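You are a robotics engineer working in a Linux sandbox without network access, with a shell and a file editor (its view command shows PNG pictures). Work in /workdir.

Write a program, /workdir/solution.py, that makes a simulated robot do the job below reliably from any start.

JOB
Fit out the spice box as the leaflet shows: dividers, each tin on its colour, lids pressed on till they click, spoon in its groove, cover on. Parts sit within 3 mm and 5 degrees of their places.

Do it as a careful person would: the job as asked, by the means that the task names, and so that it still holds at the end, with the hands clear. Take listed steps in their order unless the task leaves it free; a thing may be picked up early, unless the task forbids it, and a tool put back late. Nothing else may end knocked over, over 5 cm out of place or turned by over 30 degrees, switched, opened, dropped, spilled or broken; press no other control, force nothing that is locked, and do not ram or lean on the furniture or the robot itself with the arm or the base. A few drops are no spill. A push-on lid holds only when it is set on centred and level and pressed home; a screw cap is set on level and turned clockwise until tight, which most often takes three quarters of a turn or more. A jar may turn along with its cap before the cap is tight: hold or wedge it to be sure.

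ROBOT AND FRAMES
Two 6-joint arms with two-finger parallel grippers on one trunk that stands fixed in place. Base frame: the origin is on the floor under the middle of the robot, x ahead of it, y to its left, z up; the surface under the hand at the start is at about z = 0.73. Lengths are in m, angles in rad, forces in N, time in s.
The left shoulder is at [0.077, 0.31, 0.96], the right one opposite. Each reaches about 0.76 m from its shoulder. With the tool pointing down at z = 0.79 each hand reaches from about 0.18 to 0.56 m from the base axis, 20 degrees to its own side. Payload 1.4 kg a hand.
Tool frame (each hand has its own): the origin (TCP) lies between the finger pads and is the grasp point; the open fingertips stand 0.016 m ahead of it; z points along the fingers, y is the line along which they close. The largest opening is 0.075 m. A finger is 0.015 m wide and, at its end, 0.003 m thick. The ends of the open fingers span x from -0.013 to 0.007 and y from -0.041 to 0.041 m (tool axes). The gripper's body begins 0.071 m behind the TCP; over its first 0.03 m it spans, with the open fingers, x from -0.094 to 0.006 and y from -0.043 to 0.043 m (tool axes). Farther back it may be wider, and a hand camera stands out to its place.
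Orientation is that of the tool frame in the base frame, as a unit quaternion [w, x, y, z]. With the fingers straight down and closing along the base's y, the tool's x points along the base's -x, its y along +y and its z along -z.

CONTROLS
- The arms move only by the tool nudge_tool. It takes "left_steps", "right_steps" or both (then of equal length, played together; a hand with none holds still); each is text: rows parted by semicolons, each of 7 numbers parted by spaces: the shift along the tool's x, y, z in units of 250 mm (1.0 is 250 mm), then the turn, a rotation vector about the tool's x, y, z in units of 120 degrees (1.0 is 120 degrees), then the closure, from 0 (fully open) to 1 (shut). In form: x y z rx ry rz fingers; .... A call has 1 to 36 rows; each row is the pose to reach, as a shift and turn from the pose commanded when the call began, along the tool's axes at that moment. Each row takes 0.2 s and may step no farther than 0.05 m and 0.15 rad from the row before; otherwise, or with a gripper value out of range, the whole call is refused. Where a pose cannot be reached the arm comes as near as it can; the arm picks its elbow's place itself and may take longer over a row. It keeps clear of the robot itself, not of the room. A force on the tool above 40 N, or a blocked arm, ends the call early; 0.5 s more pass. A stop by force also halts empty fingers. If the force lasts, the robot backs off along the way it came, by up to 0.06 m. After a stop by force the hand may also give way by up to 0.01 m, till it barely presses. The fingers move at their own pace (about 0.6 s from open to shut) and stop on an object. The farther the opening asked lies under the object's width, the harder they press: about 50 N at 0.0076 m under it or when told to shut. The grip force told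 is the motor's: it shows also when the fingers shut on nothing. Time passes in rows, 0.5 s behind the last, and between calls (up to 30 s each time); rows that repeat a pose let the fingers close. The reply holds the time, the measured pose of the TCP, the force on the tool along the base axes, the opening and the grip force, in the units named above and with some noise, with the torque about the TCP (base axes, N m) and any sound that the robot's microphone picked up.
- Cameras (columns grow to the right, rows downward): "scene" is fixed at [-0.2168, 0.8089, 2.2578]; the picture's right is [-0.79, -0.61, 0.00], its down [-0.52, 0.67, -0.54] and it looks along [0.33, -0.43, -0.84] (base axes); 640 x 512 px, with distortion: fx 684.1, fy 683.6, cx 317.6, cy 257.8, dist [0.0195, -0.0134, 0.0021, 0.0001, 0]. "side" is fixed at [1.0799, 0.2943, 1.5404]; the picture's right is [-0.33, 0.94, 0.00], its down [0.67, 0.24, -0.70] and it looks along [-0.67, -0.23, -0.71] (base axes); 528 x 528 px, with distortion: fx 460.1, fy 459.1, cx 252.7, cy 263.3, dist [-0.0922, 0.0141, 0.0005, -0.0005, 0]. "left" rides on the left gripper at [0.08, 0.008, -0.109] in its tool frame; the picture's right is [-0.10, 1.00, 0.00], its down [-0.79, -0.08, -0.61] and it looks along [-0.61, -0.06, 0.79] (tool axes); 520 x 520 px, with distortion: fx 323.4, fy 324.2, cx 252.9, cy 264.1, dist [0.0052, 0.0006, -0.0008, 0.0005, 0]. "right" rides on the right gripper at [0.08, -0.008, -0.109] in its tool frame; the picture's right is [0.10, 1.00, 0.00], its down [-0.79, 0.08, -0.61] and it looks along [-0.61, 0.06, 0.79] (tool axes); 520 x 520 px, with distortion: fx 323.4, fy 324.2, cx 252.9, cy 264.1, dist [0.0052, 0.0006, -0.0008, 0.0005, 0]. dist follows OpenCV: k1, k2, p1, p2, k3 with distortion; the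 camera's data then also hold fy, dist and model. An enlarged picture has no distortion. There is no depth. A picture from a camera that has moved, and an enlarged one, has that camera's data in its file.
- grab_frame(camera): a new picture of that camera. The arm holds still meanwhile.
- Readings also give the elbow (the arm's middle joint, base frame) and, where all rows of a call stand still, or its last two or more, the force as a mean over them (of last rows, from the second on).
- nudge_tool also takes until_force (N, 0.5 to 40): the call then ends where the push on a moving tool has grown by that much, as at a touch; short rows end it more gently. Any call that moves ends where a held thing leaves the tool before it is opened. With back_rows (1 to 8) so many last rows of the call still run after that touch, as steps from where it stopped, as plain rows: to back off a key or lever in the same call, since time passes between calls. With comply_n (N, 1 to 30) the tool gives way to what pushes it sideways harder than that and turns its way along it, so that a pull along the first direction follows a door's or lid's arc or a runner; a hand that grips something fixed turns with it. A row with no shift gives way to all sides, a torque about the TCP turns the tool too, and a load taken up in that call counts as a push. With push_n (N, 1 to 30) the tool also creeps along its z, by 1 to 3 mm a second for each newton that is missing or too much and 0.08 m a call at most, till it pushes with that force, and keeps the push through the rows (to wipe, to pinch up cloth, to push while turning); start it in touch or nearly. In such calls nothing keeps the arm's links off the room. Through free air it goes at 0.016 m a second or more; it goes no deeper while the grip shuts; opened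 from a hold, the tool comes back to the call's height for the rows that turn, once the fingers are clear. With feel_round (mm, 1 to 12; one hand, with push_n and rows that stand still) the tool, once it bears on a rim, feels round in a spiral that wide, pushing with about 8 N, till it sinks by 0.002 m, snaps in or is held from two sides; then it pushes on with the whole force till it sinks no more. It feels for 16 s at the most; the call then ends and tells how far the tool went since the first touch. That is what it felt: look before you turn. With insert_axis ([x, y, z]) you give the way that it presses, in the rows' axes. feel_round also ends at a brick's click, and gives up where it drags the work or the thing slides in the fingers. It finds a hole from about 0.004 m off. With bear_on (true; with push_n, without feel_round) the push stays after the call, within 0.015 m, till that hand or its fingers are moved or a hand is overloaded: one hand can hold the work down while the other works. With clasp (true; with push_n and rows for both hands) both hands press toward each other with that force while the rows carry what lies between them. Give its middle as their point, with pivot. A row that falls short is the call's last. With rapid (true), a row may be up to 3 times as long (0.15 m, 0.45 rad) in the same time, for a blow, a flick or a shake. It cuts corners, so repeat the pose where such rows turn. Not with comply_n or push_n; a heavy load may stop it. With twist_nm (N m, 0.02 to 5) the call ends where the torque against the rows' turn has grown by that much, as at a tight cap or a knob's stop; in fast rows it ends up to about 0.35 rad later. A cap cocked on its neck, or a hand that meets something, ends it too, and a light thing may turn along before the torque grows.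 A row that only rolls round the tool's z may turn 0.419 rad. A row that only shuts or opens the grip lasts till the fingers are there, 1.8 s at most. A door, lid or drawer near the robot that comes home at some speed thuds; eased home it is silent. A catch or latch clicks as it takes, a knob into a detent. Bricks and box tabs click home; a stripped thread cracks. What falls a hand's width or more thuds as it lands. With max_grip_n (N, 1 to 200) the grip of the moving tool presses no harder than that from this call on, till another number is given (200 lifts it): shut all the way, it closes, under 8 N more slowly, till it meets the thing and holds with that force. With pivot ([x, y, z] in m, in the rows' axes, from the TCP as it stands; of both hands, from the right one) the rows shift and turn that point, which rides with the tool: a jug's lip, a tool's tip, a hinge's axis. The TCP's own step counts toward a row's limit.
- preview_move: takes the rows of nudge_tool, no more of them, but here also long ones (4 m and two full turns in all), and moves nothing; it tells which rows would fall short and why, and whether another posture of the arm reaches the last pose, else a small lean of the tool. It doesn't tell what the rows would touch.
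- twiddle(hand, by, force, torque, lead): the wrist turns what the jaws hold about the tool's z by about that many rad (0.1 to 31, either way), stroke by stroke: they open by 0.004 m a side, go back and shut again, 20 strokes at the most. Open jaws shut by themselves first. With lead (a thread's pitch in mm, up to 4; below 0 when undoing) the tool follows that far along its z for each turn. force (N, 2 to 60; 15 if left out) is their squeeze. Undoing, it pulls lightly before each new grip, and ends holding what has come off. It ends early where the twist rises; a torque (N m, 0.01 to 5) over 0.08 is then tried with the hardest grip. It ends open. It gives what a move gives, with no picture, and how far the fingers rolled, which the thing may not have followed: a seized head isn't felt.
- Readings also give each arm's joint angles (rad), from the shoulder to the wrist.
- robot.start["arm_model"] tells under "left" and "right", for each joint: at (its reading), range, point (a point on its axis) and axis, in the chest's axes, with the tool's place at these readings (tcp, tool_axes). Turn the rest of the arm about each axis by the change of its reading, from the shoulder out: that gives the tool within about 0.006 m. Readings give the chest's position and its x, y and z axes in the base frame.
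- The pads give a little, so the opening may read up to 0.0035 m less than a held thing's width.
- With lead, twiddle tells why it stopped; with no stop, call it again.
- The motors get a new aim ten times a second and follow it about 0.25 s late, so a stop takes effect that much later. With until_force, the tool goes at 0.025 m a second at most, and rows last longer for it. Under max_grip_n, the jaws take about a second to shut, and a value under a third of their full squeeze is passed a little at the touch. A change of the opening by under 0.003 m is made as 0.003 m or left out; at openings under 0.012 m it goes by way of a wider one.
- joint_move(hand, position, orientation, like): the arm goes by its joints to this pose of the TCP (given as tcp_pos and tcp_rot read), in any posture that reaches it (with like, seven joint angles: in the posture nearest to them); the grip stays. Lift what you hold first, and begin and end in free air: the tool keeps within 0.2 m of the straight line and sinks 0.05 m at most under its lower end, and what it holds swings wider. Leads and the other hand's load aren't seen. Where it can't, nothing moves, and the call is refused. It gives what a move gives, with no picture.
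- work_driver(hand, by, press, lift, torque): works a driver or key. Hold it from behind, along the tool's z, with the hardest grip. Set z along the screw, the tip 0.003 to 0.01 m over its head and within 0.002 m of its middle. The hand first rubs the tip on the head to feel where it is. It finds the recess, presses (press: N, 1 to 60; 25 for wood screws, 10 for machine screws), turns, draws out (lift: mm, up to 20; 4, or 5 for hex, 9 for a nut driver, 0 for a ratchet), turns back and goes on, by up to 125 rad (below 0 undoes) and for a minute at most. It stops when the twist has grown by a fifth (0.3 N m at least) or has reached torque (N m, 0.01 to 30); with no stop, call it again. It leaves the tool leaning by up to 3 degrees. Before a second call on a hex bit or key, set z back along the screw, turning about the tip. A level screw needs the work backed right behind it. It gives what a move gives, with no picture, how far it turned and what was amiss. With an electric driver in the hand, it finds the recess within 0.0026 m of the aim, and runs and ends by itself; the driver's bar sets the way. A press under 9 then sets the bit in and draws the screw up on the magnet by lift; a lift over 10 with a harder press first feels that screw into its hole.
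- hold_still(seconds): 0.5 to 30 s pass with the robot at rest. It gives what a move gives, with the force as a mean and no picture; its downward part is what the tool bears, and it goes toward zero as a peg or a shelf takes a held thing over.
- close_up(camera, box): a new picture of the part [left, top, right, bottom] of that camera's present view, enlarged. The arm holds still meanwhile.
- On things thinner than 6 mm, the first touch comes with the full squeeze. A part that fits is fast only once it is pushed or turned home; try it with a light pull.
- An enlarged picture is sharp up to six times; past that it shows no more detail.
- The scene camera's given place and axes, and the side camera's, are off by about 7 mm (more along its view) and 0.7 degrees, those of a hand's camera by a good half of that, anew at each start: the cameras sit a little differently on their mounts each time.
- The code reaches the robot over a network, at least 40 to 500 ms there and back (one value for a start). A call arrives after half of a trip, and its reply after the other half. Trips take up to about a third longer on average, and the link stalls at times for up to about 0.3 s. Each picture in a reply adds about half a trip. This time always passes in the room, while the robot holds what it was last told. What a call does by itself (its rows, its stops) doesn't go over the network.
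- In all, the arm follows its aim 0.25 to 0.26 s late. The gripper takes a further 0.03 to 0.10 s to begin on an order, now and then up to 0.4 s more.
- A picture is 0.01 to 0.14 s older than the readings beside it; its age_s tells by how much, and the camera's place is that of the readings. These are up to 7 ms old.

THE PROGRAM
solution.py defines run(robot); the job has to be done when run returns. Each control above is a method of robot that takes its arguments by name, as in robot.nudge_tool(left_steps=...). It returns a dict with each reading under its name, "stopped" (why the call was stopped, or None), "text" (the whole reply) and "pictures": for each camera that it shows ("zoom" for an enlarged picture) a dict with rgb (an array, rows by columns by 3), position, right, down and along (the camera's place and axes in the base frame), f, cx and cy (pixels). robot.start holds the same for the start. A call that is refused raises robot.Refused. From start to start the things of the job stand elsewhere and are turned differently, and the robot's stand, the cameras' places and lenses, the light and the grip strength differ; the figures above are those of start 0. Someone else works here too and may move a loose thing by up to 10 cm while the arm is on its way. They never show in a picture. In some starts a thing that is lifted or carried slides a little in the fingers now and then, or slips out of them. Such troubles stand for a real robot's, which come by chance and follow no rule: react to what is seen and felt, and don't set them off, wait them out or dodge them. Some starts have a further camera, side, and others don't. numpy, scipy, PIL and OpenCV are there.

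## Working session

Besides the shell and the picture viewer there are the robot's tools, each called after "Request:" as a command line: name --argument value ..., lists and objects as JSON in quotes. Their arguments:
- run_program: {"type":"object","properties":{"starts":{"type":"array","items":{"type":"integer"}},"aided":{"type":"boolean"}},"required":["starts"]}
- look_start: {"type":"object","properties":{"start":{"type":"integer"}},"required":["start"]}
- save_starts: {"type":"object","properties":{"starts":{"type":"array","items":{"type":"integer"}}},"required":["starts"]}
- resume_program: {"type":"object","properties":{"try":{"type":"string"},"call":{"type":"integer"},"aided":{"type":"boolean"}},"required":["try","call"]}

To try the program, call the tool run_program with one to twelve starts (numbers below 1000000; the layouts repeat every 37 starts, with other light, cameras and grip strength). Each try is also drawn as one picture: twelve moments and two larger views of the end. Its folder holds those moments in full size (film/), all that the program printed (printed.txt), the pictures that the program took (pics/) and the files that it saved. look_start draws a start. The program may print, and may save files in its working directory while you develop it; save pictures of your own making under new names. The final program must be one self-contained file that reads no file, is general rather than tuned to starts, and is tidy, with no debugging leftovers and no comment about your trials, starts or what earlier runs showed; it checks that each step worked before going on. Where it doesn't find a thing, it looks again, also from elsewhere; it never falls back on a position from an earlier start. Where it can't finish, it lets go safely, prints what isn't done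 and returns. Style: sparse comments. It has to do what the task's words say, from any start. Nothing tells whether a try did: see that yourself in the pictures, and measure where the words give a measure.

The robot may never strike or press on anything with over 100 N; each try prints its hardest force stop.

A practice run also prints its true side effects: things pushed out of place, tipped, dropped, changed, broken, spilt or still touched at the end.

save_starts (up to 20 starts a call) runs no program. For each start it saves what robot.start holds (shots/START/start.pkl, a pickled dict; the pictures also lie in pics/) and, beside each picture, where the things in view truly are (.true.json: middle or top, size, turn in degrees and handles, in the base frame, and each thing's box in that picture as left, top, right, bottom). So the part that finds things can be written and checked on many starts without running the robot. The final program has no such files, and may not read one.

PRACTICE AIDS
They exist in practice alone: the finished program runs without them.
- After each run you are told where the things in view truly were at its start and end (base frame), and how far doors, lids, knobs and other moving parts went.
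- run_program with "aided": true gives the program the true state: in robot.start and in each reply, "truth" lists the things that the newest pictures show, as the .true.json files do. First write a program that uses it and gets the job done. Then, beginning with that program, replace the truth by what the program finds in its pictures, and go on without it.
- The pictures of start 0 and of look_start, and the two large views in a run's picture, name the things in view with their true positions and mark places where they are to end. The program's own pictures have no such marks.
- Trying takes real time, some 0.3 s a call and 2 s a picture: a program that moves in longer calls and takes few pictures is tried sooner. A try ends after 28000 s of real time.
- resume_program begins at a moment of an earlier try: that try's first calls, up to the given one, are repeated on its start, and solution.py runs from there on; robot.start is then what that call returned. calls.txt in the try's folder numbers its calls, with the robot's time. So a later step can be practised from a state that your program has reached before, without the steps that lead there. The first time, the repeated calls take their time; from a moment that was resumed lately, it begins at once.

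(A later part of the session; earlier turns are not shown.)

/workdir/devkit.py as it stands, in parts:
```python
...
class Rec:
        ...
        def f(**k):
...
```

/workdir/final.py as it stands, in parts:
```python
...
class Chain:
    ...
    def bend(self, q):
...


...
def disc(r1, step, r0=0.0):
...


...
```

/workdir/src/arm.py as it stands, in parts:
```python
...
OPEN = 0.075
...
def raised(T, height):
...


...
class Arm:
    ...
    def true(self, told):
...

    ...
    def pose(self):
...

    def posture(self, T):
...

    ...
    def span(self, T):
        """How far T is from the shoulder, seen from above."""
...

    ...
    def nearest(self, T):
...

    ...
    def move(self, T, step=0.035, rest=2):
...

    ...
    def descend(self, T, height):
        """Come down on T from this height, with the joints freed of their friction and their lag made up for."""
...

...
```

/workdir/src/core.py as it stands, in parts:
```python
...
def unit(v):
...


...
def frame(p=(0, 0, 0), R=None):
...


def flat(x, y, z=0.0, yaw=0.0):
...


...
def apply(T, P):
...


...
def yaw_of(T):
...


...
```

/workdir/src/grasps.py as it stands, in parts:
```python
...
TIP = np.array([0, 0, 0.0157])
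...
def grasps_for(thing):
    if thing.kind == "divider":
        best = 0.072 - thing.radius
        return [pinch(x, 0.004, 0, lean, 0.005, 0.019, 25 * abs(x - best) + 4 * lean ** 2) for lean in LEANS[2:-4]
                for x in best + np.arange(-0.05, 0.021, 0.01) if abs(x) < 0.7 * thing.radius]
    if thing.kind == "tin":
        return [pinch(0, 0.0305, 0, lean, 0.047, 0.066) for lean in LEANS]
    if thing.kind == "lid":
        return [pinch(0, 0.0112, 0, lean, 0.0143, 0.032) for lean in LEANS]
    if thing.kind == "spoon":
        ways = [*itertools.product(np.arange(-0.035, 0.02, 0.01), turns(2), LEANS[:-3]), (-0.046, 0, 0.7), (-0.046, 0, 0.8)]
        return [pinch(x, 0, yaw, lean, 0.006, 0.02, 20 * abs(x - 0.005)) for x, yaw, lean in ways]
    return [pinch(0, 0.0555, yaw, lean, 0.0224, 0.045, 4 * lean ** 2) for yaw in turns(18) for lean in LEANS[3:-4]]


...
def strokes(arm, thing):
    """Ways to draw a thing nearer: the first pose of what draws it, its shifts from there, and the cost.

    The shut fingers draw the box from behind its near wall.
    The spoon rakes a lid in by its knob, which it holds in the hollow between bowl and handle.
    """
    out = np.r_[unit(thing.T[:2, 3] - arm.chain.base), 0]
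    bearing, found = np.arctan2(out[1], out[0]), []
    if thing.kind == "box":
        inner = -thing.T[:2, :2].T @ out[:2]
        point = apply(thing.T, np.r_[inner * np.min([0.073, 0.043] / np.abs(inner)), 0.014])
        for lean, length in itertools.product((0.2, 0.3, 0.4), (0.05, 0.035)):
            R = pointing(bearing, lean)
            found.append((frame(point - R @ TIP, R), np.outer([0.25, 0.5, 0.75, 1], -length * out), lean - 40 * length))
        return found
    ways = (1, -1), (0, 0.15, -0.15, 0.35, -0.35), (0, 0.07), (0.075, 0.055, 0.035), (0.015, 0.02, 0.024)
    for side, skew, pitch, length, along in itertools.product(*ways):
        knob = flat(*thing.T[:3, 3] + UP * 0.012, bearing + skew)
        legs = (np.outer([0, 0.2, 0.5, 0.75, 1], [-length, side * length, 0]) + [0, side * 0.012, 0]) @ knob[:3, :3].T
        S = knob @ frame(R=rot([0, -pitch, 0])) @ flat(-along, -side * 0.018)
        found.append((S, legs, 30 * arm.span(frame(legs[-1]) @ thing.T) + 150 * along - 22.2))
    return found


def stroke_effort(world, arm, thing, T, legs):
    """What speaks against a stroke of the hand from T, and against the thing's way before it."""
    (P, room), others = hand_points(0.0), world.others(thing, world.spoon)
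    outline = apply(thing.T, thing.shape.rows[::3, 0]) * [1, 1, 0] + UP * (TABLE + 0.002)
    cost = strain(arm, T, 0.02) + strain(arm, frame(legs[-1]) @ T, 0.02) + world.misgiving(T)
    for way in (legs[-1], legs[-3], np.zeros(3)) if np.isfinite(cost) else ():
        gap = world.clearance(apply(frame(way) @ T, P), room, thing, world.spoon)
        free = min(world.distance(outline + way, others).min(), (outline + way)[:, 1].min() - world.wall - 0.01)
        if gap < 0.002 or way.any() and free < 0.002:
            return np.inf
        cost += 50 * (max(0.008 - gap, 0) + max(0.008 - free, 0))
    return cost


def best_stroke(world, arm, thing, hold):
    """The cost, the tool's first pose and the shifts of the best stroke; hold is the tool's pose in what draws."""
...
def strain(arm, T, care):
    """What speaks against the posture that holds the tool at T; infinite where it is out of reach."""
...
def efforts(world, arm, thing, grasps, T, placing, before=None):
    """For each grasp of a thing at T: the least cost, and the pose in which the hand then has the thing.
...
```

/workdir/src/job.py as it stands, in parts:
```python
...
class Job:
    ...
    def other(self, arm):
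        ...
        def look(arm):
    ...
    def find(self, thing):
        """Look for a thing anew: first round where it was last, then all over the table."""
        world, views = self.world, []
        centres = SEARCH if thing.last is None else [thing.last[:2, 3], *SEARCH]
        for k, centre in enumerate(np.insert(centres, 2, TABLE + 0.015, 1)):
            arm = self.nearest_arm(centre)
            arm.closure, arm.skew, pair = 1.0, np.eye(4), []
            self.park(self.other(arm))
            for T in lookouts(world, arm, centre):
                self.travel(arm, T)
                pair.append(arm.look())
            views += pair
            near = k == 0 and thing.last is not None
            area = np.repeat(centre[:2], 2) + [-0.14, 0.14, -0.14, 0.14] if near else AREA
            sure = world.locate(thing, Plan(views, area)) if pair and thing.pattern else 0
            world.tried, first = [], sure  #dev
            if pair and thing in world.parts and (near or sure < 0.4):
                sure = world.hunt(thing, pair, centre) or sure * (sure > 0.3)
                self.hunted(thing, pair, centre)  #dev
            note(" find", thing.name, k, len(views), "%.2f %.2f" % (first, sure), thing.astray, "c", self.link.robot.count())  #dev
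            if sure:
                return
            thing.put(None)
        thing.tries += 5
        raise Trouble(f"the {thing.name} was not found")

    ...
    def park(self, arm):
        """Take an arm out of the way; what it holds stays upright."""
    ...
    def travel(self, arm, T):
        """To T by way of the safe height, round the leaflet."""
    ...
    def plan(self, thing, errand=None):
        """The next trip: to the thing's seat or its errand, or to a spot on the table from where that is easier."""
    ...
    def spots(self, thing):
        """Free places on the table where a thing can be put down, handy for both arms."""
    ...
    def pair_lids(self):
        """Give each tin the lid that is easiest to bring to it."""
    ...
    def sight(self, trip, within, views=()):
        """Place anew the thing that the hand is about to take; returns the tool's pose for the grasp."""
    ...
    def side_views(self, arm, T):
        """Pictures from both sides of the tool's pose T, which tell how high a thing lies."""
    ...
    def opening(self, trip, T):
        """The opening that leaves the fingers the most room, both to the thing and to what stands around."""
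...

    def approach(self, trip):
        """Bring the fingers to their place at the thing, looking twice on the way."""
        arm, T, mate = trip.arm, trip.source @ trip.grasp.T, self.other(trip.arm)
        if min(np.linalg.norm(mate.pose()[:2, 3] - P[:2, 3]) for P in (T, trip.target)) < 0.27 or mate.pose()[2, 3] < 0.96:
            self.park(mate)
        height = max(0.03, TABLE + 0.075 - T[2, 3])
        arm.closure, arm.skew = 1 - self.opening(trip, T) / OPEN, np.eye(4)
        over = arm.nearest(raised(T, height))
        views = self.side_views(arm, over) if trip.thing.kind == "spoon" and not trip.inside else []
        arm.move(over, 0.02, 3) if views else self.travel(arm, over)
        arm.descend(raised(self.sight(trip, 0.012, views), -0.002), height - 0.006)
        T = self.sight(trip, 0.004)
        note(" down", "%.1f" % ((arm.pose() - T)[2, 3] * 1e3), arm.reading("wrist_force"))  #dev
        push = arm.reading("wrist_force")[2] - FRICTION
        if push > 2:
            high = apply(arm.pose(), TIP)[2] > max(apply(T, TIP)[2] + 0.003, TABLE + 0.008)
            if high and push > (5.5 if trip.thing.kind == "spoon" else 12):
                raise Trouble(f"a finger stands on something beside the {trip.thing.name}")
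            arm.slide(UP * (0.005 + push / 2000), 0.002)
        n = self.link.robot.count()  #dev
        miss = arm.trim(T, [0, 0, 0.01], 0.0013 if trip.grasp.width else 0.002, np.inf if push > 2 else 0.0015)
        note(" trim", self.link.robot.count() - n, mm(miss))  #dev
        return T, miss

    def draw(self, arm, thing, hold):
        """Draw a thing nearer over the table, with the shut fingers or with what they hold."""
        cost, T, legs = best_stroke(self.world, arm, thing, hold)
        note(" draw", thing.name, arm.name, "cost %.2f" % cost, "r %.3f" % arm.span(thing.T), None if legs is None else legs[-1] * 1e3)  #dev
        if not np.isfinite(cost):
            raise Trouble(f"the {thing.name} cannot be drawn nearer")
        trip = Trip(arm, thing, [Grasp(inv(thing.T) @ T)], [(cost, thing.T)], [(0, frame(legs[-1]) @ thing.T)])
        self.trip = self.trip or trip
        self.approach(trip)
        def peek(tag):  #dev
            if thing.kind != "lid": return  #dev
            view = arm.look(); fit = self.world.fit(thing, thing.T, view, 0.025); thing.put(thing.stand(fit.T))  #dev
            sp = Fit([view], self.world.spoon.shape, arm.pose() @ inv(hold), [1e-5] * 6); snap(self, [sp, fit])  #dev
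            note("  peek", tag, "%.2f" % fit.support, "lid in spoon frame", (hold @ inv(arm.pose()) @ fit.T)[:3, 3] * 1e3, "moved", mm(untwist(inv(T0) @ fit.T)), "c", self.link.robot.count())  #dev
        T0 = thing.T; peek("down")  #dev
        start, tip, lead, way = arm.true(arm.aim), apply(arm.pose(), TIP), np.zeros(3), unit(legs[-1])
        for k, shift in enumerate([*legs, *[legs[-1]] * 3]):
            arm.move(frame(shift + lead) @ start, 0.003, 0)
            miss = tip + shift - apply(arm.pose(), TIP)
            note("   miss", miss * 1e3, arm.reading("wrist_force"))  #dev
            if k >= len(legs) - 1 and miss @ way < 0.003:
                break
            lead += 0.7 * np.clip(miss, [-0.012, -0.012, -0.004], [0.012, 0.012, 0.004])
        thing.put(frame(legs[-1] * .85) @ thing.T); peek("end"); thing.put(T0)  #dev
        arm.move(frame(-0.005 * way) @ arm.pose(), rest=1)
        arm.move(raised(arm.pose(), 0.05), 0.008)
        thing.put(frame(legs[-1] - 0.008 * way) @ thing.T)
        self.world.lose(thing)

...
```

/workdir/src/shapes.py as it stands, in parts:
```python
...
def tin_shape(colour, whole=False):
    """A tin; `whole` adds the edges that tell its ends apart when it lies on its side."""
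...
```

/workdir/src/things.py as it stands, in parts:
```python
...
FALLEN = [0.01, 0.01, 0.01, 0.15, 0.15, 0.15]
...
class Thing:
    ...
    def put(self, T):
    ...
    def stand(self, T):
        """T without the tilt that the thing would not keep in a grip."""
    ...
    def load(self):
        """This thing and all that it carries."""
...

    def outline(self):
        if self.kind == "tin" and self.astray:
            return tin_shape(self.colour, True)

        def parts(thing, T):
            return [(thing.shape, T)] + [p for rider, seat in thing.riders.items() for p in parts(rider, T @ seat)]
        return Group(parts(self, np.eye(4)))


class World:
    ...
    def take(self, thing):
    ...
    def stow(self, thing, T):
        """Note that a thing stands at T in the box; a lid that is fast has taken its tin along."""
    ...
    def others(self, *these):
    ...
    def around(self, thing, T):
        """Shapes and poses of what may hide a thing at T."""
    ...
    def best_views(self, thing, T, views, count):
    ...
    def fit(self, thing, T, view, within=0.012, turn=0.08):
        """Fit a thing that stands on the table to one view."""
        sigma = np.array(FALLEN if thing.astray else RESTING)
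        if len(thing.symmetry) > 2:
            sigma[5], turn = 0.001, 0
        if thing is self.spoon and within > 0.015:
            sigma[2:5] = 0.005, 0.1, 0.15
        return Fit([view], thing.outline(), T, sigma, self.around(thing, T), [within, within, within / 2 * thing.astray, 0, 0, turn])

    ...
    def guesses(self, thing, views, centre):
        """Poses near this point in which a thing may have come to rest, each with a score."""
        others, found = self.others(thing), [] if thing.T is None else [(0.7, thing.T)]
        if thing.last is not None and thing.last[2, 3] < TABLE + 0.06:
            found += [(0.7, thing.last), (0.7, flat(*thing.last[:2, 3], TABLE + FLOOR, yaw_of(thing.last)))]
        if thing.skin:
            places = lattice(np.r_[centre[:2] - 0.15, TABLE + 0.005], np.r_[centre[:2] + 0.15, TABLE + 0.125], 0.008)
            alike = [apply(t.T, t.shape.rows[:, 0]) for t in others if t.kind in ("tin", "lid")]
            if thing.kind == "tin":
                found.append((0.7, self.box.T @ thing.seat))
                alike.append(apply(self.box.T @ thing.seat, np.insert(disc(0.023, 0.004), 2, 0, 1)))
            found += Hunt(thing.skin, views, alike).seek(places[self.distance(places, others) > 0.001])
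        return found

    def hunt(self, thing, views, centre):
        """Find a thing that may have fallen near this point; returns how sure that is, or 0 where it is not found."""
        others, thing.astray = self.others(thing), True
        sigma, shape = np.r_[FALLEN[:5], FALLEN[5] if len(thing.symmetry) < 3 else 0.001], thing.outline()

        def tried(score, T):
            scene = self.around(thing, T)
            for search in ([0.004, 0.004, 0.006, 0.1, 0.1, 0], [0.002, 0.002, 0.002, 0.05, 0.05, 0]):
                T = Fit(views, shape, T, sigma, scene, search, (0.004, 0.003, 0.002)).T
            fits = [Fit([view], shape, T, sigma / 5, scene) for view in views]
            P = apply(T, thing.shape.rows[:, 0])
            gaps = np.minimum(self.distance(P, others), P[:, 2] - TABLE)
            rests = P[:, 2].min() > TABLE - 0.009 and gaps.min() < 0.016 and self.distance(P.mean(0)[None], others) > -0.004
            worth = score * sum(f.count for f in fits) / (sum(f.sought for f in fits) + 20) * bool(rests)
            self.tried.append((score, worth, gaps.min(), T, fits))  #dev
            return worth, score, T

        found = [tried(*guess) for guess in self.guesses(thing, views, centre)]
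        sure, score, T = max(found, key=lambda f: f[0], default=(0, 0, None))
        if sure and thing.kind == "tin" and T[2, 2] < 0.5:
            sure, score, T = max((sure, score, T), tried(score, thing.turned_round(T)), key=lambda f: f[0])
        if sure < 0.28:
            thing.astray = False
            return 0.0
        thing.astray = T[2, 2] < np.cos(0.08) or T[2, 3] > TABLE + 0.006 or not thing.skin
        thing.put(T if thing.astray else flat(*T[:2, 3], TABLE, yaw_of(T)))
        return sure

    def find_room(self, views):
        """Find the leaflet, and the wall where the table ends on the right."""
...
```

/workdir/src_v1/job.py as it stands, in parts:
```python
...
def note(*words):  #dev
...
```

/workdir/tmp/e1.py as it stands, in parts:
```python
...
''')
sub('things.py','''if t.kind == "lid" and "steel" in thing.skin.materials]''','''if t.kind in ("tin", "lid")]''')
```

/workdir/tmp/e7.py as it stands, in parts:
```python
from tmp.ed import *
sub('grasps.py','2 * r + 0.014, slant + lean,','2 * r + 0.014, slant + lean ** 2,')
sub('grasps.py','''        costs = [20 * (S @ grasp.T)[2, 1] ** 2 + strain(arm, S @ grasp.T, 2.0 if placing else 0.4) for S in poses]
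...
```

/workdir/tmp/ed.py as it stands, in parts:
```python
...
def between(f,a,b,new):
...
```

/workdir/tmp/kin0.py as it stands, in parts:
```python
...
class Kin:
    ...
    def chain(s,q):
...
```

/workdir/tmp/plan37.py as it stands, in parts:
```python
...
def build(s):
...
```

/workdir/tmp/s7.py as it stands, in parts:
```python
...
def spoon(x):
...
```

View /workdir/tmp/o.png

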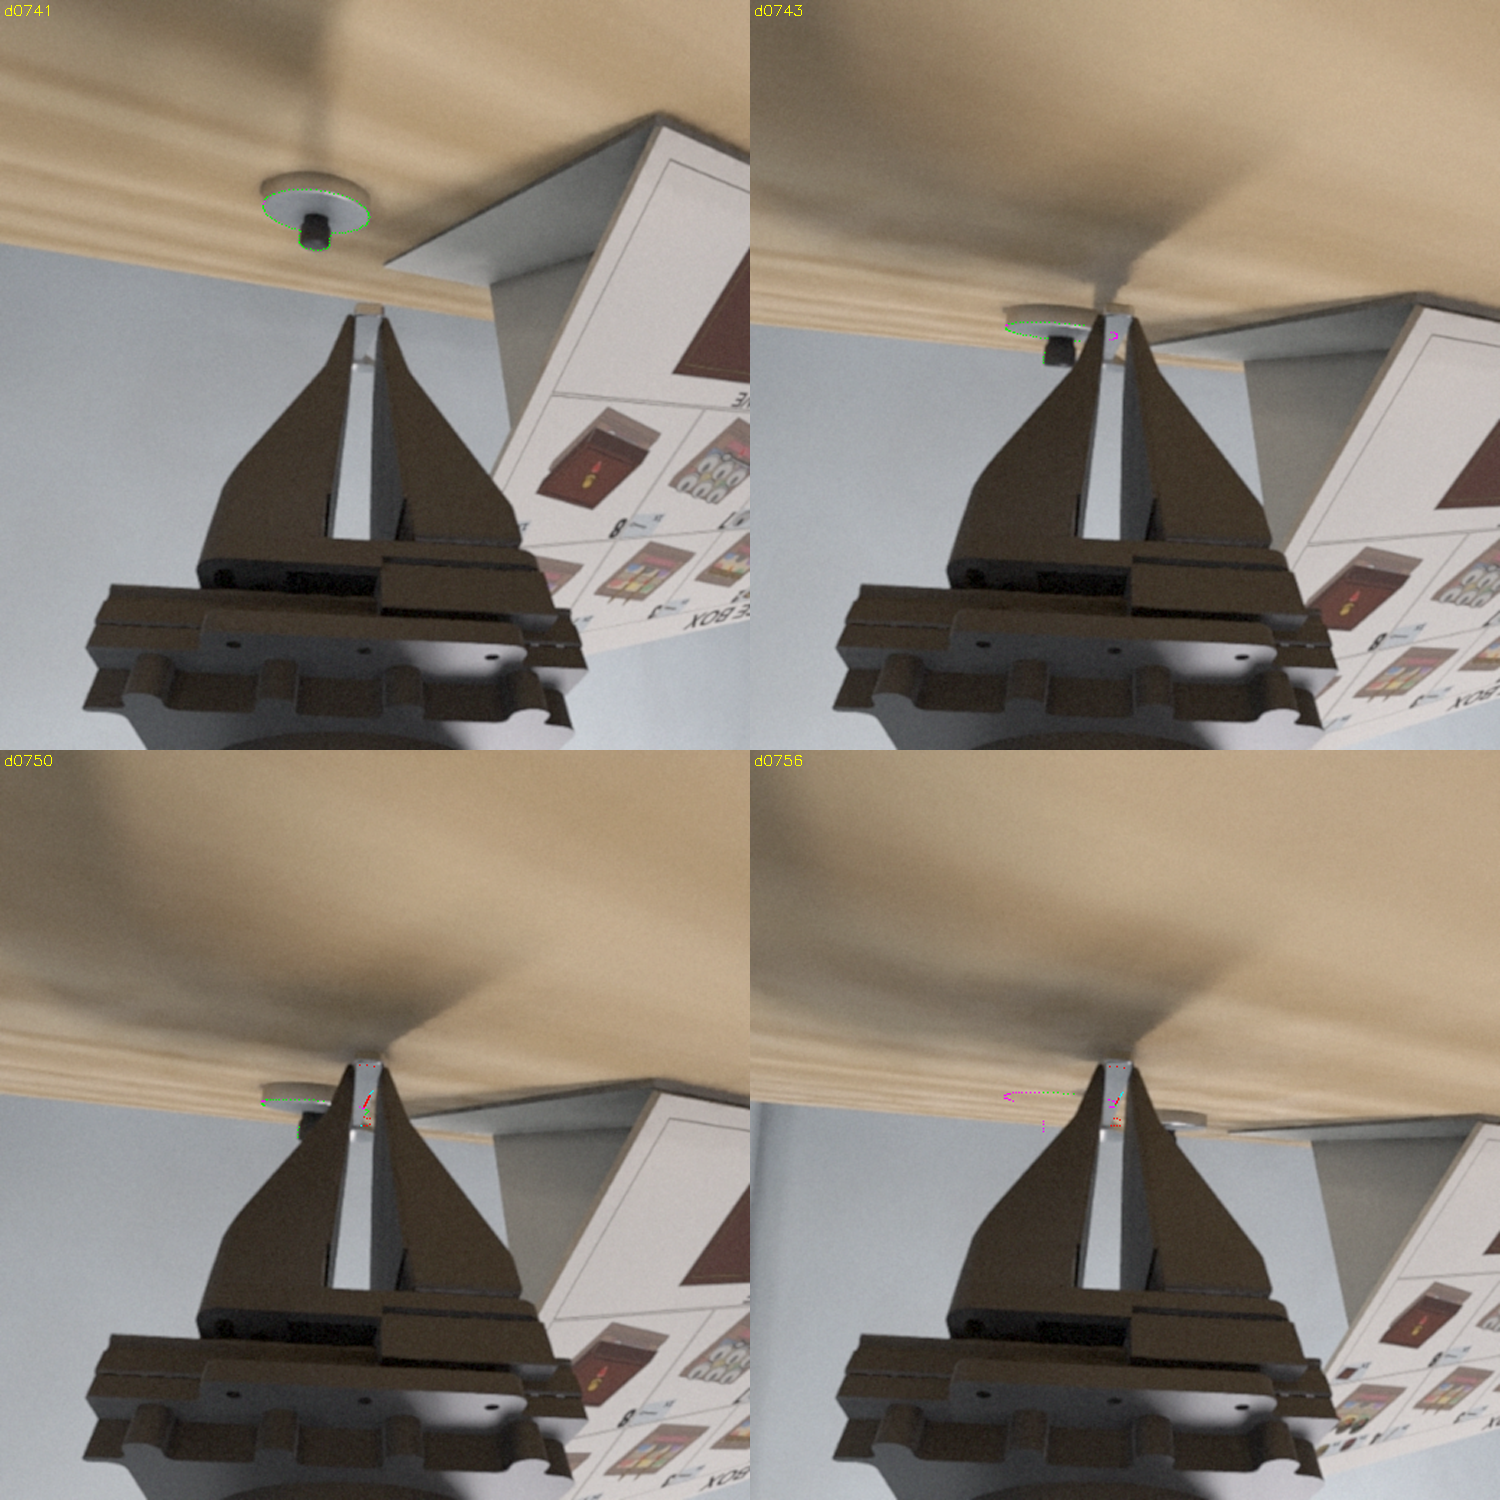

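```bash
cd /workdir; ./py lg.py 044_start13 779 791 j | cut -c1-220; cat src/kin.py; cat tmp/plan37.py
```

```text
780 nudge r 20 1576.0 [0.7016, -0.0942, 0.7417] [4.4, 1.3, -0.3] 0.0074 [0.3, 1.5, 0.0, 0.45, 0.39, 1.55, 0.06]
782 nudge r 2 1577.5 [0.704, -0.0948, 0.7322] [-11.4, -3.4, 10.7] 0.0074 [0.3, 1.5, 0.0, 0.51, 0.31, 1.56, 0.06]
783 nudge r 2 1578.7 [0.7028, -0.0967, 0.7355] [9.3, 2.5, -3.3] 0.0074 [0.3, 1.51, 0.0, 0.47, 0.36, 1.57, 0.06]
784 nudge r 2 1579.8 [0.7053, -0.0972, 0.7389] [4.8, 1.2, -2.1] 0.0074 [0.3, 1.51, 0.0, 0.46, 0.36, 1.57, 0.05]
786 nudge r 5 1582.0 [0.7153, -0.1061, 0.7454] [-5.0, -0.5, 2.5] 0.0074 [0.28, 1.5, 0.0, 0.47, 0.32, 1.56, 0.04]
787 nudge r 9 1584.6 [0.7064, -0.1183, 0.7491] [-1.6, 1.1, 1.7] 0.0074 [0.26, 1.33, 0.0, 0.84, 0.08, 1.52, 0.03]
788 nudge r 14 1588.2 [0.6743, -0.1605, 0.7336] [8.8, 2.4, -2.0] 0.0074 [0.21, 1.2, 0.0, 1.14, -0.02, 1.51, -0.01]
789 nudge r 7 1590.4 [0.6633, -0.1804, 0.7339] [8.0, 2.0, -3.8] 0.0074 [0.17, 1.14, 0.0, 1.25, -0.07, 1.49, -0.03]
790 nudge r 8 1592.8 [0.6512, -0.2019, 0.7341] [8.1, 2.4, -3.4] 0.0074 [0.14, 1.09, 0.0, 1.35, -0.1, 1.47, -0.05]
from core import *  #dev

MOUNT = {"left": twist([0.08, 0.00796, -0.11, -0.49665, -0.54731, 1.60136]),
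         "right": twist([0.08, -0.00796, -0.11, -0.53415, -0.4831, 1.41528])}
JOINTS = [0, 1, 3, 4, 5, 6]
STRETCHED = np.array([0, np.pi / 2, 0, 0, np.pi / 2, 0])
DOWN = np.diag([-1.0, 1.0, -1.0])


def pointing(yaw, lean=0.0):
    """Tool axes with the camera looking toward yaw and the fingers leaning that way."""
    return rot(UP * yaw) @ rot([0, -lean, 0]) @ DOWN


class Chain:
    """One arm's kinematics as its motors know them."""

    def __init__(self, start, name):
        m = start["arm_model"][name]
        chest = np.round(start["chest position"], 3)
        self.at = np.array(m["at"])[JOINTS]
        self.range = np.array(m["range"])[JOINTS]
        self.point = np.array(m["point"])[JOINTS] + chest
        self.axis = unit(np.array(m["axis"])[JOINTS])
        self.tip = frame(np.array(m["tcp"]) + chest, orthonormal(np.array(m["tool_axes"]).T))
        links = self.links(STRETCHED)
        self.point = np.array([apply(T, p) for T, p in zip(links, self.point)])
        self.axis = np.round([T[:3, :3] @ a for T, a in zip(links, self.axis)])
        tip = links[-1] @ self.tip
        self.tip, self.at = frame(tip[:3, 3], np.round(tip[:3, :3])), STRETCHED
        self.base = self.point[0, :2].copy()
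        self.wrist = apply(inv(self.tip), [self.point[4, 0], self.point[5, 1], self.point[5, 2]])

    def links(self, q):
        T, out = np.eye(4), []
        for p, a, turn in zip(self.point, self.axis, q - self.at):
            R = rot(a * turn)
            T = T @ frame(p - R @ p, R)
            out.append(T)
        return out

    def fk(self, q):
        return self.links(q)[-1] @ self.tip

    def axes(self, q):
        links = self.links(q)
        return (np.array([apply(T, p) for T, p in zip(links, self.point)]),
                np.array([T[:3, :3] @ a for T, a in zip(links, self.axis)]), links[-1] @ self.tip)

    def jacobian(self, q):
        P, A, T = self.axes(q)
        return np.vstack([np.cross(A, T[:3, 3] - P).T, A.T])

    def joints(self, T):
        P = self.point
        W = apply(T, self.wrist)
        az = np.arctan2(W[1] - P[0, 1], W[0] - P[0, 0])
        R = rot(-UP * az) @ T[:3, :3]
        pitch, side = np.arctan2(-R[2, 2], R[0, 2]), np.arcsin(np.clip(R[1, 2], -1, 1))
        hand = P[4, 0] - P[3, 0]
        x = np.hypot(*(W[:2] - P[0, :2])) - (P[1, 0] - P[0, 0]) - hand * np.cos(pitch)
        z = W[2] - P[1, 2] + hand * np.sin(pitch)
        a, fore = P[2, 0] - P[1, 0], P[3] - P[2]
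        b = np.hypot(fore[0], fore[2])
        c = np.clip((x * x + z * z - a * a - b * b) / (2 * a * b), -1, 1)
        bend = np.arccos(c)
        upper = np.arctan2(-z, x) - np.arctan2(b * np.sin(bend), a + b * c)
        elbow = bend + np.arctan2(fore[2], fore[0])
        rest = (rot([0, pitch, 0]) @ rot(UP * side)).T @ R @ self.tip[:3, :3].T
        roll = np.arctan2(rest[2, 1], rest[1, 1])
        return STRETCHED + [az * self.axis[0, 2], upper, elbow, wrap(pitch - upper - elbow),
                            side * self.axis[4, 2], roll * self.axis[5, 0]]

    def slack(self, q):
        """How far the joints are from a limit, or the elbow from being straight."""
        return min(*(q - self.range[:, 0]), *(self.range[:, 1] - q), (self.bend(q) - 0.26) / 2.7)

    def bend(self, q):
        fore = self.point[3] - self.point[2]
        return q[2] - np.arctan2(fore[2], fore[0])
from tmp.ck import *
import json
def truth(s):
    T={}
    for f in glob.glob(f'/workdir/shots/{s}/pics/*.true.json'):
        d=json.load(open(f))
        for t in (d if isinstance(d,list) else d['things']): T[(t['name'],tuple(t['centre']))]=t
    return list(T.values())
NAMES=dict(cinnamon='red',ginger='yellow',cardamom='green',fennel='blue',pepper='black',cloves='purple')
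def build(s):
    class S: start=pickle.load(open(f'/workdir/shots/{s}/start.pkl','rb')); Refused=Exception
    J=Job(S()); W=J.world; k=0; ds=[]
    for t in truth(s):
        n,c,y=t['name'],t['centre'],np.radians(t['yaw'])
        if n=='spice box': W.box.put(flat(*c[:2],TABLE+FLOOR,y)@flat(0,.01825))
        elif n=='long divider': L=flat(*c[:2],TABLE,y)
        elif n=='short divider': ds.append(c)
        elif n=='tin lid' and k<6: W.lids[k].put(flat(*c[:2],TABLE)); k+=1
        elif n.endswith(' tin'): [x for x in W.tins if x.colour==NAMES[n.split()[0]]][0].put(flat(*c[:2],TABLE))
        elif 'spoon' in n: W.spoon.put(flat(*c[:2],c[2]-.003,y))
        elif 'cover' in n: W.cover.put(flat(*c[:2],TABLE,y))
    for p in pickle.load(open('/workdir/tmp/lids37.pkl','rb')).get(s,[]):
        if k<6: W.lids[k].put(flat(*p,TABLE)); k+=1
    if apply(inv(L),ds[0])[1]>0: L=L@flat(0,0,0,np.pi)
    W.rack.put(L@flat(0,-.034)); W.wall=-.46
    xy=lattice((.2,-.45),(.8,.55),.004); J.bare=xy[W.distance(np.c_[xy,np.full(len(xy),TABLE+.004)],W.others())>.004]
    return J
def go(s):
    t0=time.time()
    J=build(s); W=J.world; out=[]
    for k in range(30):
        if k==9: J.pair_lids()
        todo=[t for t in W.todo() if t.T is not None]
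        if not todo: break
        t=todo[0]; t.tries+=1; t.done=True
        for leg in range(6):
            try: tr=J.plan(t)
            except Trouble: out.append(t.name[:3]+':XXX %.2f,%.2f'%tuple(t.T[:2,3])); t.done=t.tries>1 or t.kind!='lid'; W.parts[9:15]=sorted(W.parts[9:15],key=lambda l:l is t); break
            a=tr.arm; b=[a.chain.bend(a.posture(T@tr.grasp.T)) for T in(tr.source,tr.target)]
            be=a.berth(tr.source@tr.grasp.T,hand_points(tr.grasp.wide)[0]); roll=np.arcsin(tr.source[2,1])
            if tr.thing is t and tr.cost>3.5 or be<.008 or tr.thing is t and b[1]<.65: out.append('%s:%s%s c%.1f l%.0f b%.2f/%.2f'%(t.name[:3],a.name[0].upper(),'f' if tr.final else 'r',tr.cost,np.degrees(tr.grasp.lean),*b)+(' be%.0f'%(be*1e3))*bool(be<.02)+(' ro%.2f'%roll)*bool(abs(roll)>.01))
            if tr.thing is not t:
                out.append('spoon:%s%s c%.1f l%.0f x%.0f'%(a.name[0].upper(),'rake' if tr.errand else 'r',tr.cost,np.degrees(tr.grasp.lean),apply(tr.grasp.T,[0,0,.0105])[0]*1e3))
                if tr.errand:
                    c,T,legs=best_stroke(W,a,t,tr.grasp.T); r=a.span(t.T); t.put(frame(legs[-1]-.012*unit(legs[-1]))@t.T); out.append('r %.3f->%.3f bend %.2f'%(r,a.span(t.T),a.chain.bend(a.posture(T))))
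                else: tr.thing.put(tr.target)
                continue
            if t.kind=='tin': J.bare=np.vstack([J.bare,disc(.035,.004)+t.T[:2,3]])
            W.take(t)
            if tr.final: W.stow(t,W.box.T@tr.seat); break
            t.put(tr.target)
    print(s,'%.0fs'%(time.time()-t0),' | '.join(out),flush=True)
if __name__=='__main__':
    for s in sys.argv[1:]: go(int(s))
```

```bash
cd /workdir; cat > tmp/e2.py <<'E'
from tmp.ed import *
between('grasps.py','    ways = (1, -1), (0, 0.15','    return found\n\n\ndef stroke_effort','''    ways = (1, -1), (0, 0.15, -0.15, 0.35, -0.35), (0, 0.07), (0.11, 0.085, 0.06), ((0.013, 0.75), (0.018, 0.57), (0.024, 0.36))
    for side, skew, pitch, length, (along, slope) in itertools.product(*ways):
        knob = flat(*thing.T[:3, 3] + UP * 0.011, bearing + skew)
        way = length * np.array([-np.sin(slope), side * np.cos(slope), 0])
        legs = np.vstack([np.zeros(3), np.outer([0, 0.2, 0.5, 0.75, 1], way) + [0, side * 0.014, 0]]) @ knob[:3, :3].T
        S = knob @ frame(R=rot([0, -pitch, 0])) @ flat(-along, -side * 0.018)
        found.append((S, legs, 30 * arm.span(frame(legs[-1]) @ thing.T) + 60 * along - 20.5))
''')
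sub('grasps.py','(-0.046, 0, 0.7), (-0.046, 0, 0.8)]','(-0.049, 0, 0.7), (-0.049, 0, 0.8)]')
sub('grasps.py','np.outer([0.25, 0.5, 0.75, 1], -length * out)','np.outer([0, 0.25, 0.5, 0.75, 1], -length * out)')
between('job.py','    def approach(self, trip):','        note(" down"','''    def reach(self, trip):
        """Bring the fingers down to the thing after a look from above; returns the pose that they aim at."""
        arm, T, mate = trip.arm, trip.source @ trip.grasp.T, self.other(trip.arm)
        if min(np.linalg.norm(mate.pose()[:2, 3] - P[:2, 3]) for P in (T, trip.target)) < 0.27 or mate.pose()[2, 3] < 0.96:
            self.park(mate)
        height = max(0.03, TABLE + 0.075 - T[2, 3])
        arm.closure, arm.skew = 1 - self.opening(trip, T) / OPEN, np.eye(4)
        over = arm.nearest(raised(T, height))
        views = self.side_views(arm, over) if trip.thing.kind == "spoon" and not trip.inside else []
        arm.move(over, 0.02, 3) if views else self.travel(arm, over)
        T = self.sight(trip, 0.012, views)
        arm.descend(raised(T, -0.002), height - 0.006)
        return T

    def approach(self, trip):
        """Bring the fingers exactly to their place at the thing; returns that pose and by how much they miss it."""
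        arm = trip.arm
        self.reach(trip)
        T = self.sight(trip, 0.004)
''')
sub('job.py','0.0013 if trip.grasp.width else 0.002, np.inf','0.0013, np.inf')
sub('job.py','''        self.approach(trip)
        def peek''','''        tip = apply(self.reach(trip), TIP)
        def peek''')
sub('job.py','''start, tip, lead, way = arm.true(arm.aim), apply(arm.pose(), TIP), np.zeros(3), unit(legs[-1])''','''start, lead, way = arm.true(arm.aim), np.zeros(3), unit(legs[-1])''')
sub('job.py','''view = arm.look(); fit = self.world.fit(thing, thing.T, view, 0.025); thing.put(thing.stand(fit.T))  #dev''','''view = arm.look(); fit = self.world.fit(thing, thing.T, view, 0.025)  #dev''')
sub('things.py','if sure < 0.28:','if sure < 0.22:')
sub('things.py','''    def find_room(''','''    def review(self, thing, views):
        """Place anew what a thing may have struck as it fell."""
        for t in self.others(thing, self.box, self.leaflet, *self.box.load(), *self.dividers):
            if np.linalg.norm(t.T[:2, 3] - thing.T[:2, 3]) < 0.1 + t.radius + thing.radius:
                fits = [self.fit(t, t.T, view, 0.018) for view in self.best_views(t, t.T, views, 2)]
                fit = max(fits, key=lambda f: f.count, default=None)
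                if fit and fit.count > 30 and fit.support > 0.55:
                    t.put(t.stand(fit.T))

    def find_room(''')
sub('job.py','''            if sure:
                return
''','''            if sure:
                return world.review(thing, pair)
''')
sub('things.py','''        if self.kind == "tin" and self.astray:
            return''','''        if self.kind == "tin" and self.astray and (self.T is None or self.T[2, 2] < 0.9):
            return''')
sub('things.py','''        sigma, shape = np.r_[FALLEN[:5], FALLEN[5] if len(thing.symmetry) < 3 else 0.001], thing.outline()

        def tried(score, T):
            scene = self.around(thing, T)
''','''        sigma = np.r_[FALLEN[:5], FALLEN[5] if len(thing.symmetry) < 3 else 0.001]

        def tried(score, T):
            scene, shape = self.around(thing, T), thing.outline(T)
''')
between('things.py','    def outline(self):','        def parts','''    def outline(self, T):
        """The shape to fit at the pose T."""
        if self.kind == "tin" and T[2, 2] < 0.9:
            return tin_shape(self.colour, True)

''')
sub('things.py','Fit([view], thing.outline(), T,','Fit([view], thing.outline(T), T,')
E
./py tmp/e2.py; ./py tmp/plan37.py 11 13 23 8 18; grep -n "outline()" src/*.py tmp/*.py | head
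```

```text
11 69s lon:Lf c3.6 l20 b1.63/0.64 | red:Rf c4.4 l40 b2.10/0.76 | spoon:Lr c0.1 l0 x5 | spoon:Rrake c4.4 l40 x-49 | r 0.715->0.640 bend 0.57 | spoon:Rrake c6.7 l40 x-49 | r 0.735->0.689 bend 0.43 | lid:Rr c6.1 l50 b0.43/2.01 | lid:Lf c3.7 l35 b1.74/0.67
13 68s spoon:Lr c0.1 l0 x5 | spoon:Rrake c7.5 l40 x-49 | r 0.738->0.707 bend 0.39 | spoon:Rrake c4.0 l40 x-49 | r 0.707->0.632 bend 0.67
tmp/e2.py:57:sub('things.py','''        sigma, shape = np.r_[FALLEN[:5], FALLEN[5] if len(thing.symmetry) < 3 else 0.001], thing.outline()
tmp/e2.py:72:sub('things.py','Fit([view], thing.outline(), T,','Fit([view], thing.outline(T), T,')
tmp/e7.py:45:        sigma, shape = np.r_[FALLEN[:5], FALLEN[5] if len(thing.symmetry) < 3 else 0.001], thing.outline()
tmp/h5.py:11:    sh=th.outline(); sg=np.r_[FALLEN[:5],.001]/5Traceback (most recent call last):
  File "/workdir/tmp/plan37.py", line 37, in go
    try: tr=J.plan(t)
            ~~~~~~^^^
  File "/workdir/src/job.py", line 217, in plan
    raise Trouble(f"the {thing.name} is out of reach")
arm.Trouble: the lid of the red tin is out of reach

During handling of the above exception, another exception occurred:

Traceback (most recent call last):
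  File "/workdir/tmp/plan37.py", line 54, in <module>
    for s in sys.argv[1:]: go(int(s))
                           ~~^^^^^^^^
  File "/workdir/tmp/plan37.py", line 38, in go
    except Trouble: out.append(t.name[:3]+':XXX %.2f,%.2f'%tuple(t.T[:2,3])); t.done=t.tries>1 or t.kind!='lid'; W.parts[9:15]=sorted(W.parts[9:15],key=lambda l:l is t); break
                                                                 ~~~^^^^^^
TypeError: 'NoneType' object is not subscriptable
```

```bash
cd /workdir; cat > tmp/r1.py <<'E'
from tmp.plan37 import *
import grasps as G
for s in map(int,sys.argv[1:]):
    J=build(s); W=J.world
    for t in W.dividers+W.tins: W.take(t); W.stow(t,W.box.T@t.seat); t.done=True
    L=[l for l in W.lids if l.T is not None]
    print(s,[(np.round(l.T[:2,3]*1e3),round(min(a.span(l.T) for a in J.arms),3)) for l in L],W.leaflet.T)
    L.sort(key=lambda l:min(a.span(l.T) for a in J.arms))
    for l in L:
        a=min(J.arms,key=lambda a:a.span(l.T))
        if a.span(l.T)>.7:
            for g in W.spoon.grasps[-2:]:
                c,T,legs=best_stroke(W,a,l,g.T)
                print('  r %.3f lean %.2f cost %.2f+%.2f'%(a.span(l.T),g.lean,c,g.cost),*(() if T is None else ('bend %.2f'%a.chain.bend(a.posture(T)),legs[-1]*1e3,(g.T@inv(T)@l.T)[:3,3]*1e3)),'reach',sum(np.isfinite(strain(a,S@g.T,.02)) for S,_,_ in strokes(a,l)))
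        W.take(l)
E
./py tmp/r1.py 11 13 23
```

```text
11 [(array([545., -80.]), 0.533), (array([ 785., -177.]), 0.735), (array([ 528., -362.]), 0.472), (array([ 775., -274.]), 0.715), (array([ 556., -169.]), 0.513), (array([ 684., -189.]), 0.634)] None
  r 0.715 lean 0.70 cost -0.52+4.91 bend 0.57 [-91.2  79.    0. ] [ 12.2  18.  -11. ] reach 138
  r 0.715 lean 0.80 cost -0.65+7.32 bend 0.65 [-91.2  79.    0. ] [ 13.  18. -11.] reach 180
  r 0.735 lean 0.70 cost 1.74+4.91 bend 0.43 [-76.4  95.2   0. ] [ 17.2  18.  -11. ] reach 36
  r 0.735 lean 0.80 cost 0.52+7.32 bend 0.57 [-100.8   66.3    0. ] [ 12.2  18.  -11. ] reach 138
13 [(array([512., -36.]), 0.523), (array([ 661., -288.]), 0.601), (array([ 479., -203.]), 0.43), (array([761., -68.]), 0.738), (array([ 596., -156.]), 0.555), (array([ 388., -352.]), 0.333)] None
  r 0.738 lean 0.70 cost 2.59+4.91 bend 0.39 [  -4.7 -121.9    0. ] [ 17.2 -18.  -11. ] reach 18
  r 0.738 lean 0.80 cost 0.71+7.32 bend 0.52 [-109.6   50.3    0. ] [ 12.2  18.  -11. ] reach 126
23 [(array([571., -71.]), 0.56), (array([658.,  43.]), 0.651), (array([ 791., -277.]), 0.731), (array([669., -27.]), 0.667), (array([ 558., -170.]), 0.515), (array([ 694., -310.]), 0.635)] None
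  r 0.731 lean 0.70 cost 0.87+4.91 bend 0.42 [-77.9  92.1   0. ] [ 12.2  18.  -11. ] reach 60
  r 0.731 lean 0.80 cost 0.30+7.32 bend 0.62 [-90.8  79.4   0. ] [ 12.2  18.  -11. ] reach 156
```

```bash
cd /workdir; sed -i "s/except Trouble: out.append(t.name\[:3\]+':XXX %.2f,%.2f'%tuple(t.T\[:2,3\]));/except Trouble: t.put(t.last); out.append(t.name[:3]+':XXX %.2f,%.2f'%tuple(t.T[:2,3]));/" tmp/plan37.py; cat > tmp/e3.py <<'E'
from tmp.ed import *
sub('grasps.py','30 * arm.span(frame(legs[-1]) @ thing.T) + 60 * along - 20.5))','30 * arm.span(frame(legs[-1]) @ thing.T) + 200 * along - 21))')
sub('grasps.py','cost = strain(arm, T, 0.02) + strain(arm, frame(legs[-1]) @ T, 0.02)','cost = strain(arm, T, 0.1) + strain(arm, frame(legs[-1]) @ T, 0.1)')
E
./py tmp/e3.py; ./py tmp/r1.py 11 13 23 & ./py tmp/plan37.py 23; wait
```

```text
11 [(array([545., -80.]), 0.533), (array([ 785., -177.]), 0.735), (array([ 528., -362.]), 0.472), (array([ 775., -274.]), 0.715), (array([ 556., -169.]), 0.513), (array([ 684., -189.]), 0.634)] None
  r 0.715 lean 0.70 cost 0.91+4.91 bend 0.57 [-91.2  79.    0. ] [ 12.2  18.  -11. ] reach 138
  r 0.715 lean 0.80 cost 0.73+7.32 bend 0.65 [-91.2  79.    0. ] [ 13.  18. -11.] reach 180
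  r 0.735 lean 0.70 cost 4.21+4.91 bend 0.43 [-76.4  95.2   0. ] [ 17.2  18.  -11. ] reach 36
  r 0.735 lean 0.80 cost 1.95+7.32 bend 0.57 [-100.8   66.3    0. ] [ 12.2  18.  -11. ] reach 138
13 [(array([512., -36.]), 0.523), (array([ 661., -288.]), 0.601), (array([ 479., -203.]), 0.43), (array([761., -68.]), 0.738), (array([ 596., -156.]), 0.555), (array([ 388., -352.]), 0.333)] None
  r 0.738 lean 0.70 cost 5.47+4.91 bend 0.39 [  -4.7 -121.9    0. ] [ 17.2 -18.  -11. ] reach 18
  r 0.738 lean 0.80 cost 2.20+7.32 bend 0.52 [-109.6   50.3    0. ] [ 12.2  18.  -11. ] reach 126
23 [(array([571., -71.]), 0.56), (array([658.,  43.]), 0.651), (array([ 791., -277.]), 0.731), (array([669., -27.]), 0.667), (array([ 558., -170.]), 0.515), (array([ 694., -310.]), 0.635)] None
  r 0.731 lean 0.70 cost 2.73+4.91 bend 0.42 [-77.9  92.1   0. ] [ 12.2  18.  -11. ] reach 60
  r 0.731 lean 0.80 cost 1.70+7.32 bend 0.62 [-90.8  79.4   0. ] [ 12.2  18.  -11. ] reach 156Traceback (most recent call last):
  File "/workdir/src/arm.py", line 42, in call
    reply = getattr(self.robot, control)(**arguments)
            ~~~~~~~^^^^^^^^^^^^^^^^^^^^^
AttributeError: 'S' object has no attribute 'nudge_tool'

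During handling of the above exception, another exception occurred:

Traceback (most recent call last):
  File "/workdir/tmp/plan37.py", line 37, in go
    try: tr=J.plan(t)
            ~~~~~~^^^
  File "/workdir/src/job.py", line 212, in plan
    self.find(world.spoon)
    ~~~~~~~~~^^^^^^^^^^^^^
  File "/workdir/src/job.py", line 108, in find
    self.park(self.other(arm))
    ~~~~~~~~~^^^^^^^^^^^^^^^^^
  File "/workdir/src/job.py", line 143, in park
    self.travel(arm, T)
    ~~~~~~~~~~~^^^^^^^^
  File "/workdir/src/job.py", line 171, in travel
    arm.follow(path + [T] * 2)
    ~~~~~~~~~~^^^^^^^^^^^^^^^^
  File "/workdir/src/arm.py", line 178, in follow
    self.send([self.order(T) for T in path])
    ~~~~~~~~~^^^^^^^^^^^^^^^^^^^^^^^^^^^^^^^
  File "/workdir/src/arm.py", line 164, in send
    reply = self.link.call("nudge_tool", **{f"{self.name}_steps": text})
  File "/workdir/src/arm.py", line 44, in call
    raise Trouble(f"{control} was refused: {refusal}")
arm.Trouble: nudge_tool was refused: 'S' object has no attribute 'nudge_tool'

During handling of the above exception, another exception occurred:

Traceback (most recent call last):
  File "/workdir/tmp/plan37.py", line 54, in <module>
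    for s in sys.argv[1:]: go(int(s))
                           ~~^^^^^^^^
  File "/workdir/tmp/plan37.py", line 38, in go
    except Trouble: t.put(t.last); out.append(t.name[:3]+':XXX %.2f,%.2f'%tuple(t.T[:2,3])); t.done=t.tries>1 or t.kind!='lid'; W.parts[9:15]=sorted(W.parts[9:15],key=lambda l:l is t); break
                                                                                ~~~^^^^^^
TypeError: 'NoneType' object is not subscriptable
```

```bash
cd /workdir; cat > tmp/r2.py <<'E'
from tmp.plan37 import *
J=build(int(sys.argv[1])); W=J.world
for t in W.dividers+W.tins:
    if t.kind=='tin': J.bare=np.vstack([J.bare,disc(.035,.004)+t.T[:2,3]])
    W.take(t); W.stow(t,W.box.T@t.seat); t.done=True
J.pair_lids()
a=J.arms[1]; sp=W.spoon; print(sp.T[:3,3]*1e3,np.degrees(yaw_of(sp.T)))
for l in W.parts[9:15]:
    if a.span(l.T)>.66:
        print(l.T[:2,3]*1e3,a.span(l.T),[best_stroke(W,a,l,g.T)[0] for g in sp.grasps[-2:]])
        try: tr=J.plan(l); print(tr.thing.name,tr.cost,tr.final)
        except Trouble as e: print(e)
        if sp.T is None: sp.put(sp.last)
        if l.T is None: l.put(l.last)
    W.take(l)
for spot in J.spots(sp): print(spot[:2,3]*1e3,round(np.degrees(yaw_of(spot))),[round(c,1) for c,_ in efforts(W,a,sp,sp.grasps[-2:],spot,False)])
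E
./py tmp/r2.py 23
```

```text
[362. -61. 730.] -84.0
[658.  43.] 0.6893859586617646 [inf, inf]
the lid of the red tin is out of reach
[669. -27.] 0.6673904404469695 [np.float64(-0.5693951390268488), np.float64(-0.40064470465086943)]
lid of the blue tin 3.564444476918164 False
[ 791. -277.] 0.7313617435988843 [np.float64(2.7297433488780936), np.float64(1.69691436491972)]
spoon 0.21238229810709602 False
[320.  40.] 0 [inf, inf]
[320.  40.] 60 [np.float64(0.0), np.float64(0.0)]
[320.  40.] 120 [np.float64(0.1), np.float64(0.1)]
[320.  40.] 180 [inf, inf]
[320.  40.] -120 [inf, inf]
[320.  40.] -60 [inf, inf]
[ 440. -100.] 0 [np.float64(0.0), np.float64(0.0)]
[ 440. -100.] 60 [np.float64(0.0), np.float64(0.0)]
[ 440. -100.] 120 [np.float64(0.7), inf]
[ 440. -100.] 180 [inf, inf]
[ 440. -100.] -120 [inf, inf]
[ 440. -100.] -60 [np.float64(0.7), inf]
[330. 120.] 0 [inf, inf]
[330. 120.] 60 [np.float64(0.0), np.float64(0.0)]
[330. 120.] 120 [inf, inf]
[330. 120.] 180 [inf, inf]
[330. 120.] -120 [inf, inf]
[330. 120.] -60 [inf, inf]
```

```bash
cd /workdir; sed -i "s/except Trouble: t.put(t.last);/except Trouble: [x.put(x.last) for x in (t,W.spoon) if x.T is None];/" tmp/plan37.py; ./py tmp/plan37.py 23 8 & ./py tmp/plan37.py 13 18; wait
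```

```text
13 64s spoon:Lr c0.1 l0 x5 | spoon:Rrake c9.5 l46 x-49 | r 0.738->0.663 bend 0.52
23 84s lid:XXX 0.66,0.04 | lid:Rr c3.6 l50 b0.71/1.82 | spoon:Lr c0.2 l10 x5 | spoon:Rrake c7.6 l40 x-49 | r 0.731->0.669 bend 0.42 | lid:Rr c3.6 l50 b0.70/1.78 | spoon:Rrake c6.8 l40 x-49 | r 0.689->0.663 bend 0.70
8 59s lon:Lf c11.9 l35 b1.42/0.49 | red:Lf c4.0 l35 b2.35/0.65 | blu:Rr c4.5 l50 b0.53/1.83 | lid:Lf c4.2 l40 b2.45/0.85Traceback (most recent call last):
  File "/workdir/tmp/plan37.py", line 37, in go
    try: tr=J.plan(t)
            ~~~~~~^^^
  File "/workdir/src/job.py", line 217, in plan
    raise Trouble(f"the {thing.name} is out of reach")
arm.Trouble: the short divider is out of reach

During handling of the above exception, another exception occurred:

Traceback (most recent call last):
  File "/workdir/tmp/plan37.py", line 54, in <module>
    for s in sys.argv[1:]: go(int(s))
                           ~~^^^^^^^^
  File "/workdir/tmp/plan37.py", line 38, in go
    except Trouble: [x.put(x.last) for x in (t,W.spoon) if x.T is None]; out.append(t.name[:3]+':XXX %.2f,%.2f'%tuple(t.T[:2,3])); t.done=t.tries>1 or t.kind!='lid'; W.parts[9:15]=sorted(W.parts[9:15],key=lambda l:l is t); break
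                                                                                                                      ~~~^^^^^^
TypeError: 'NoneType' object is not subscriptable
```

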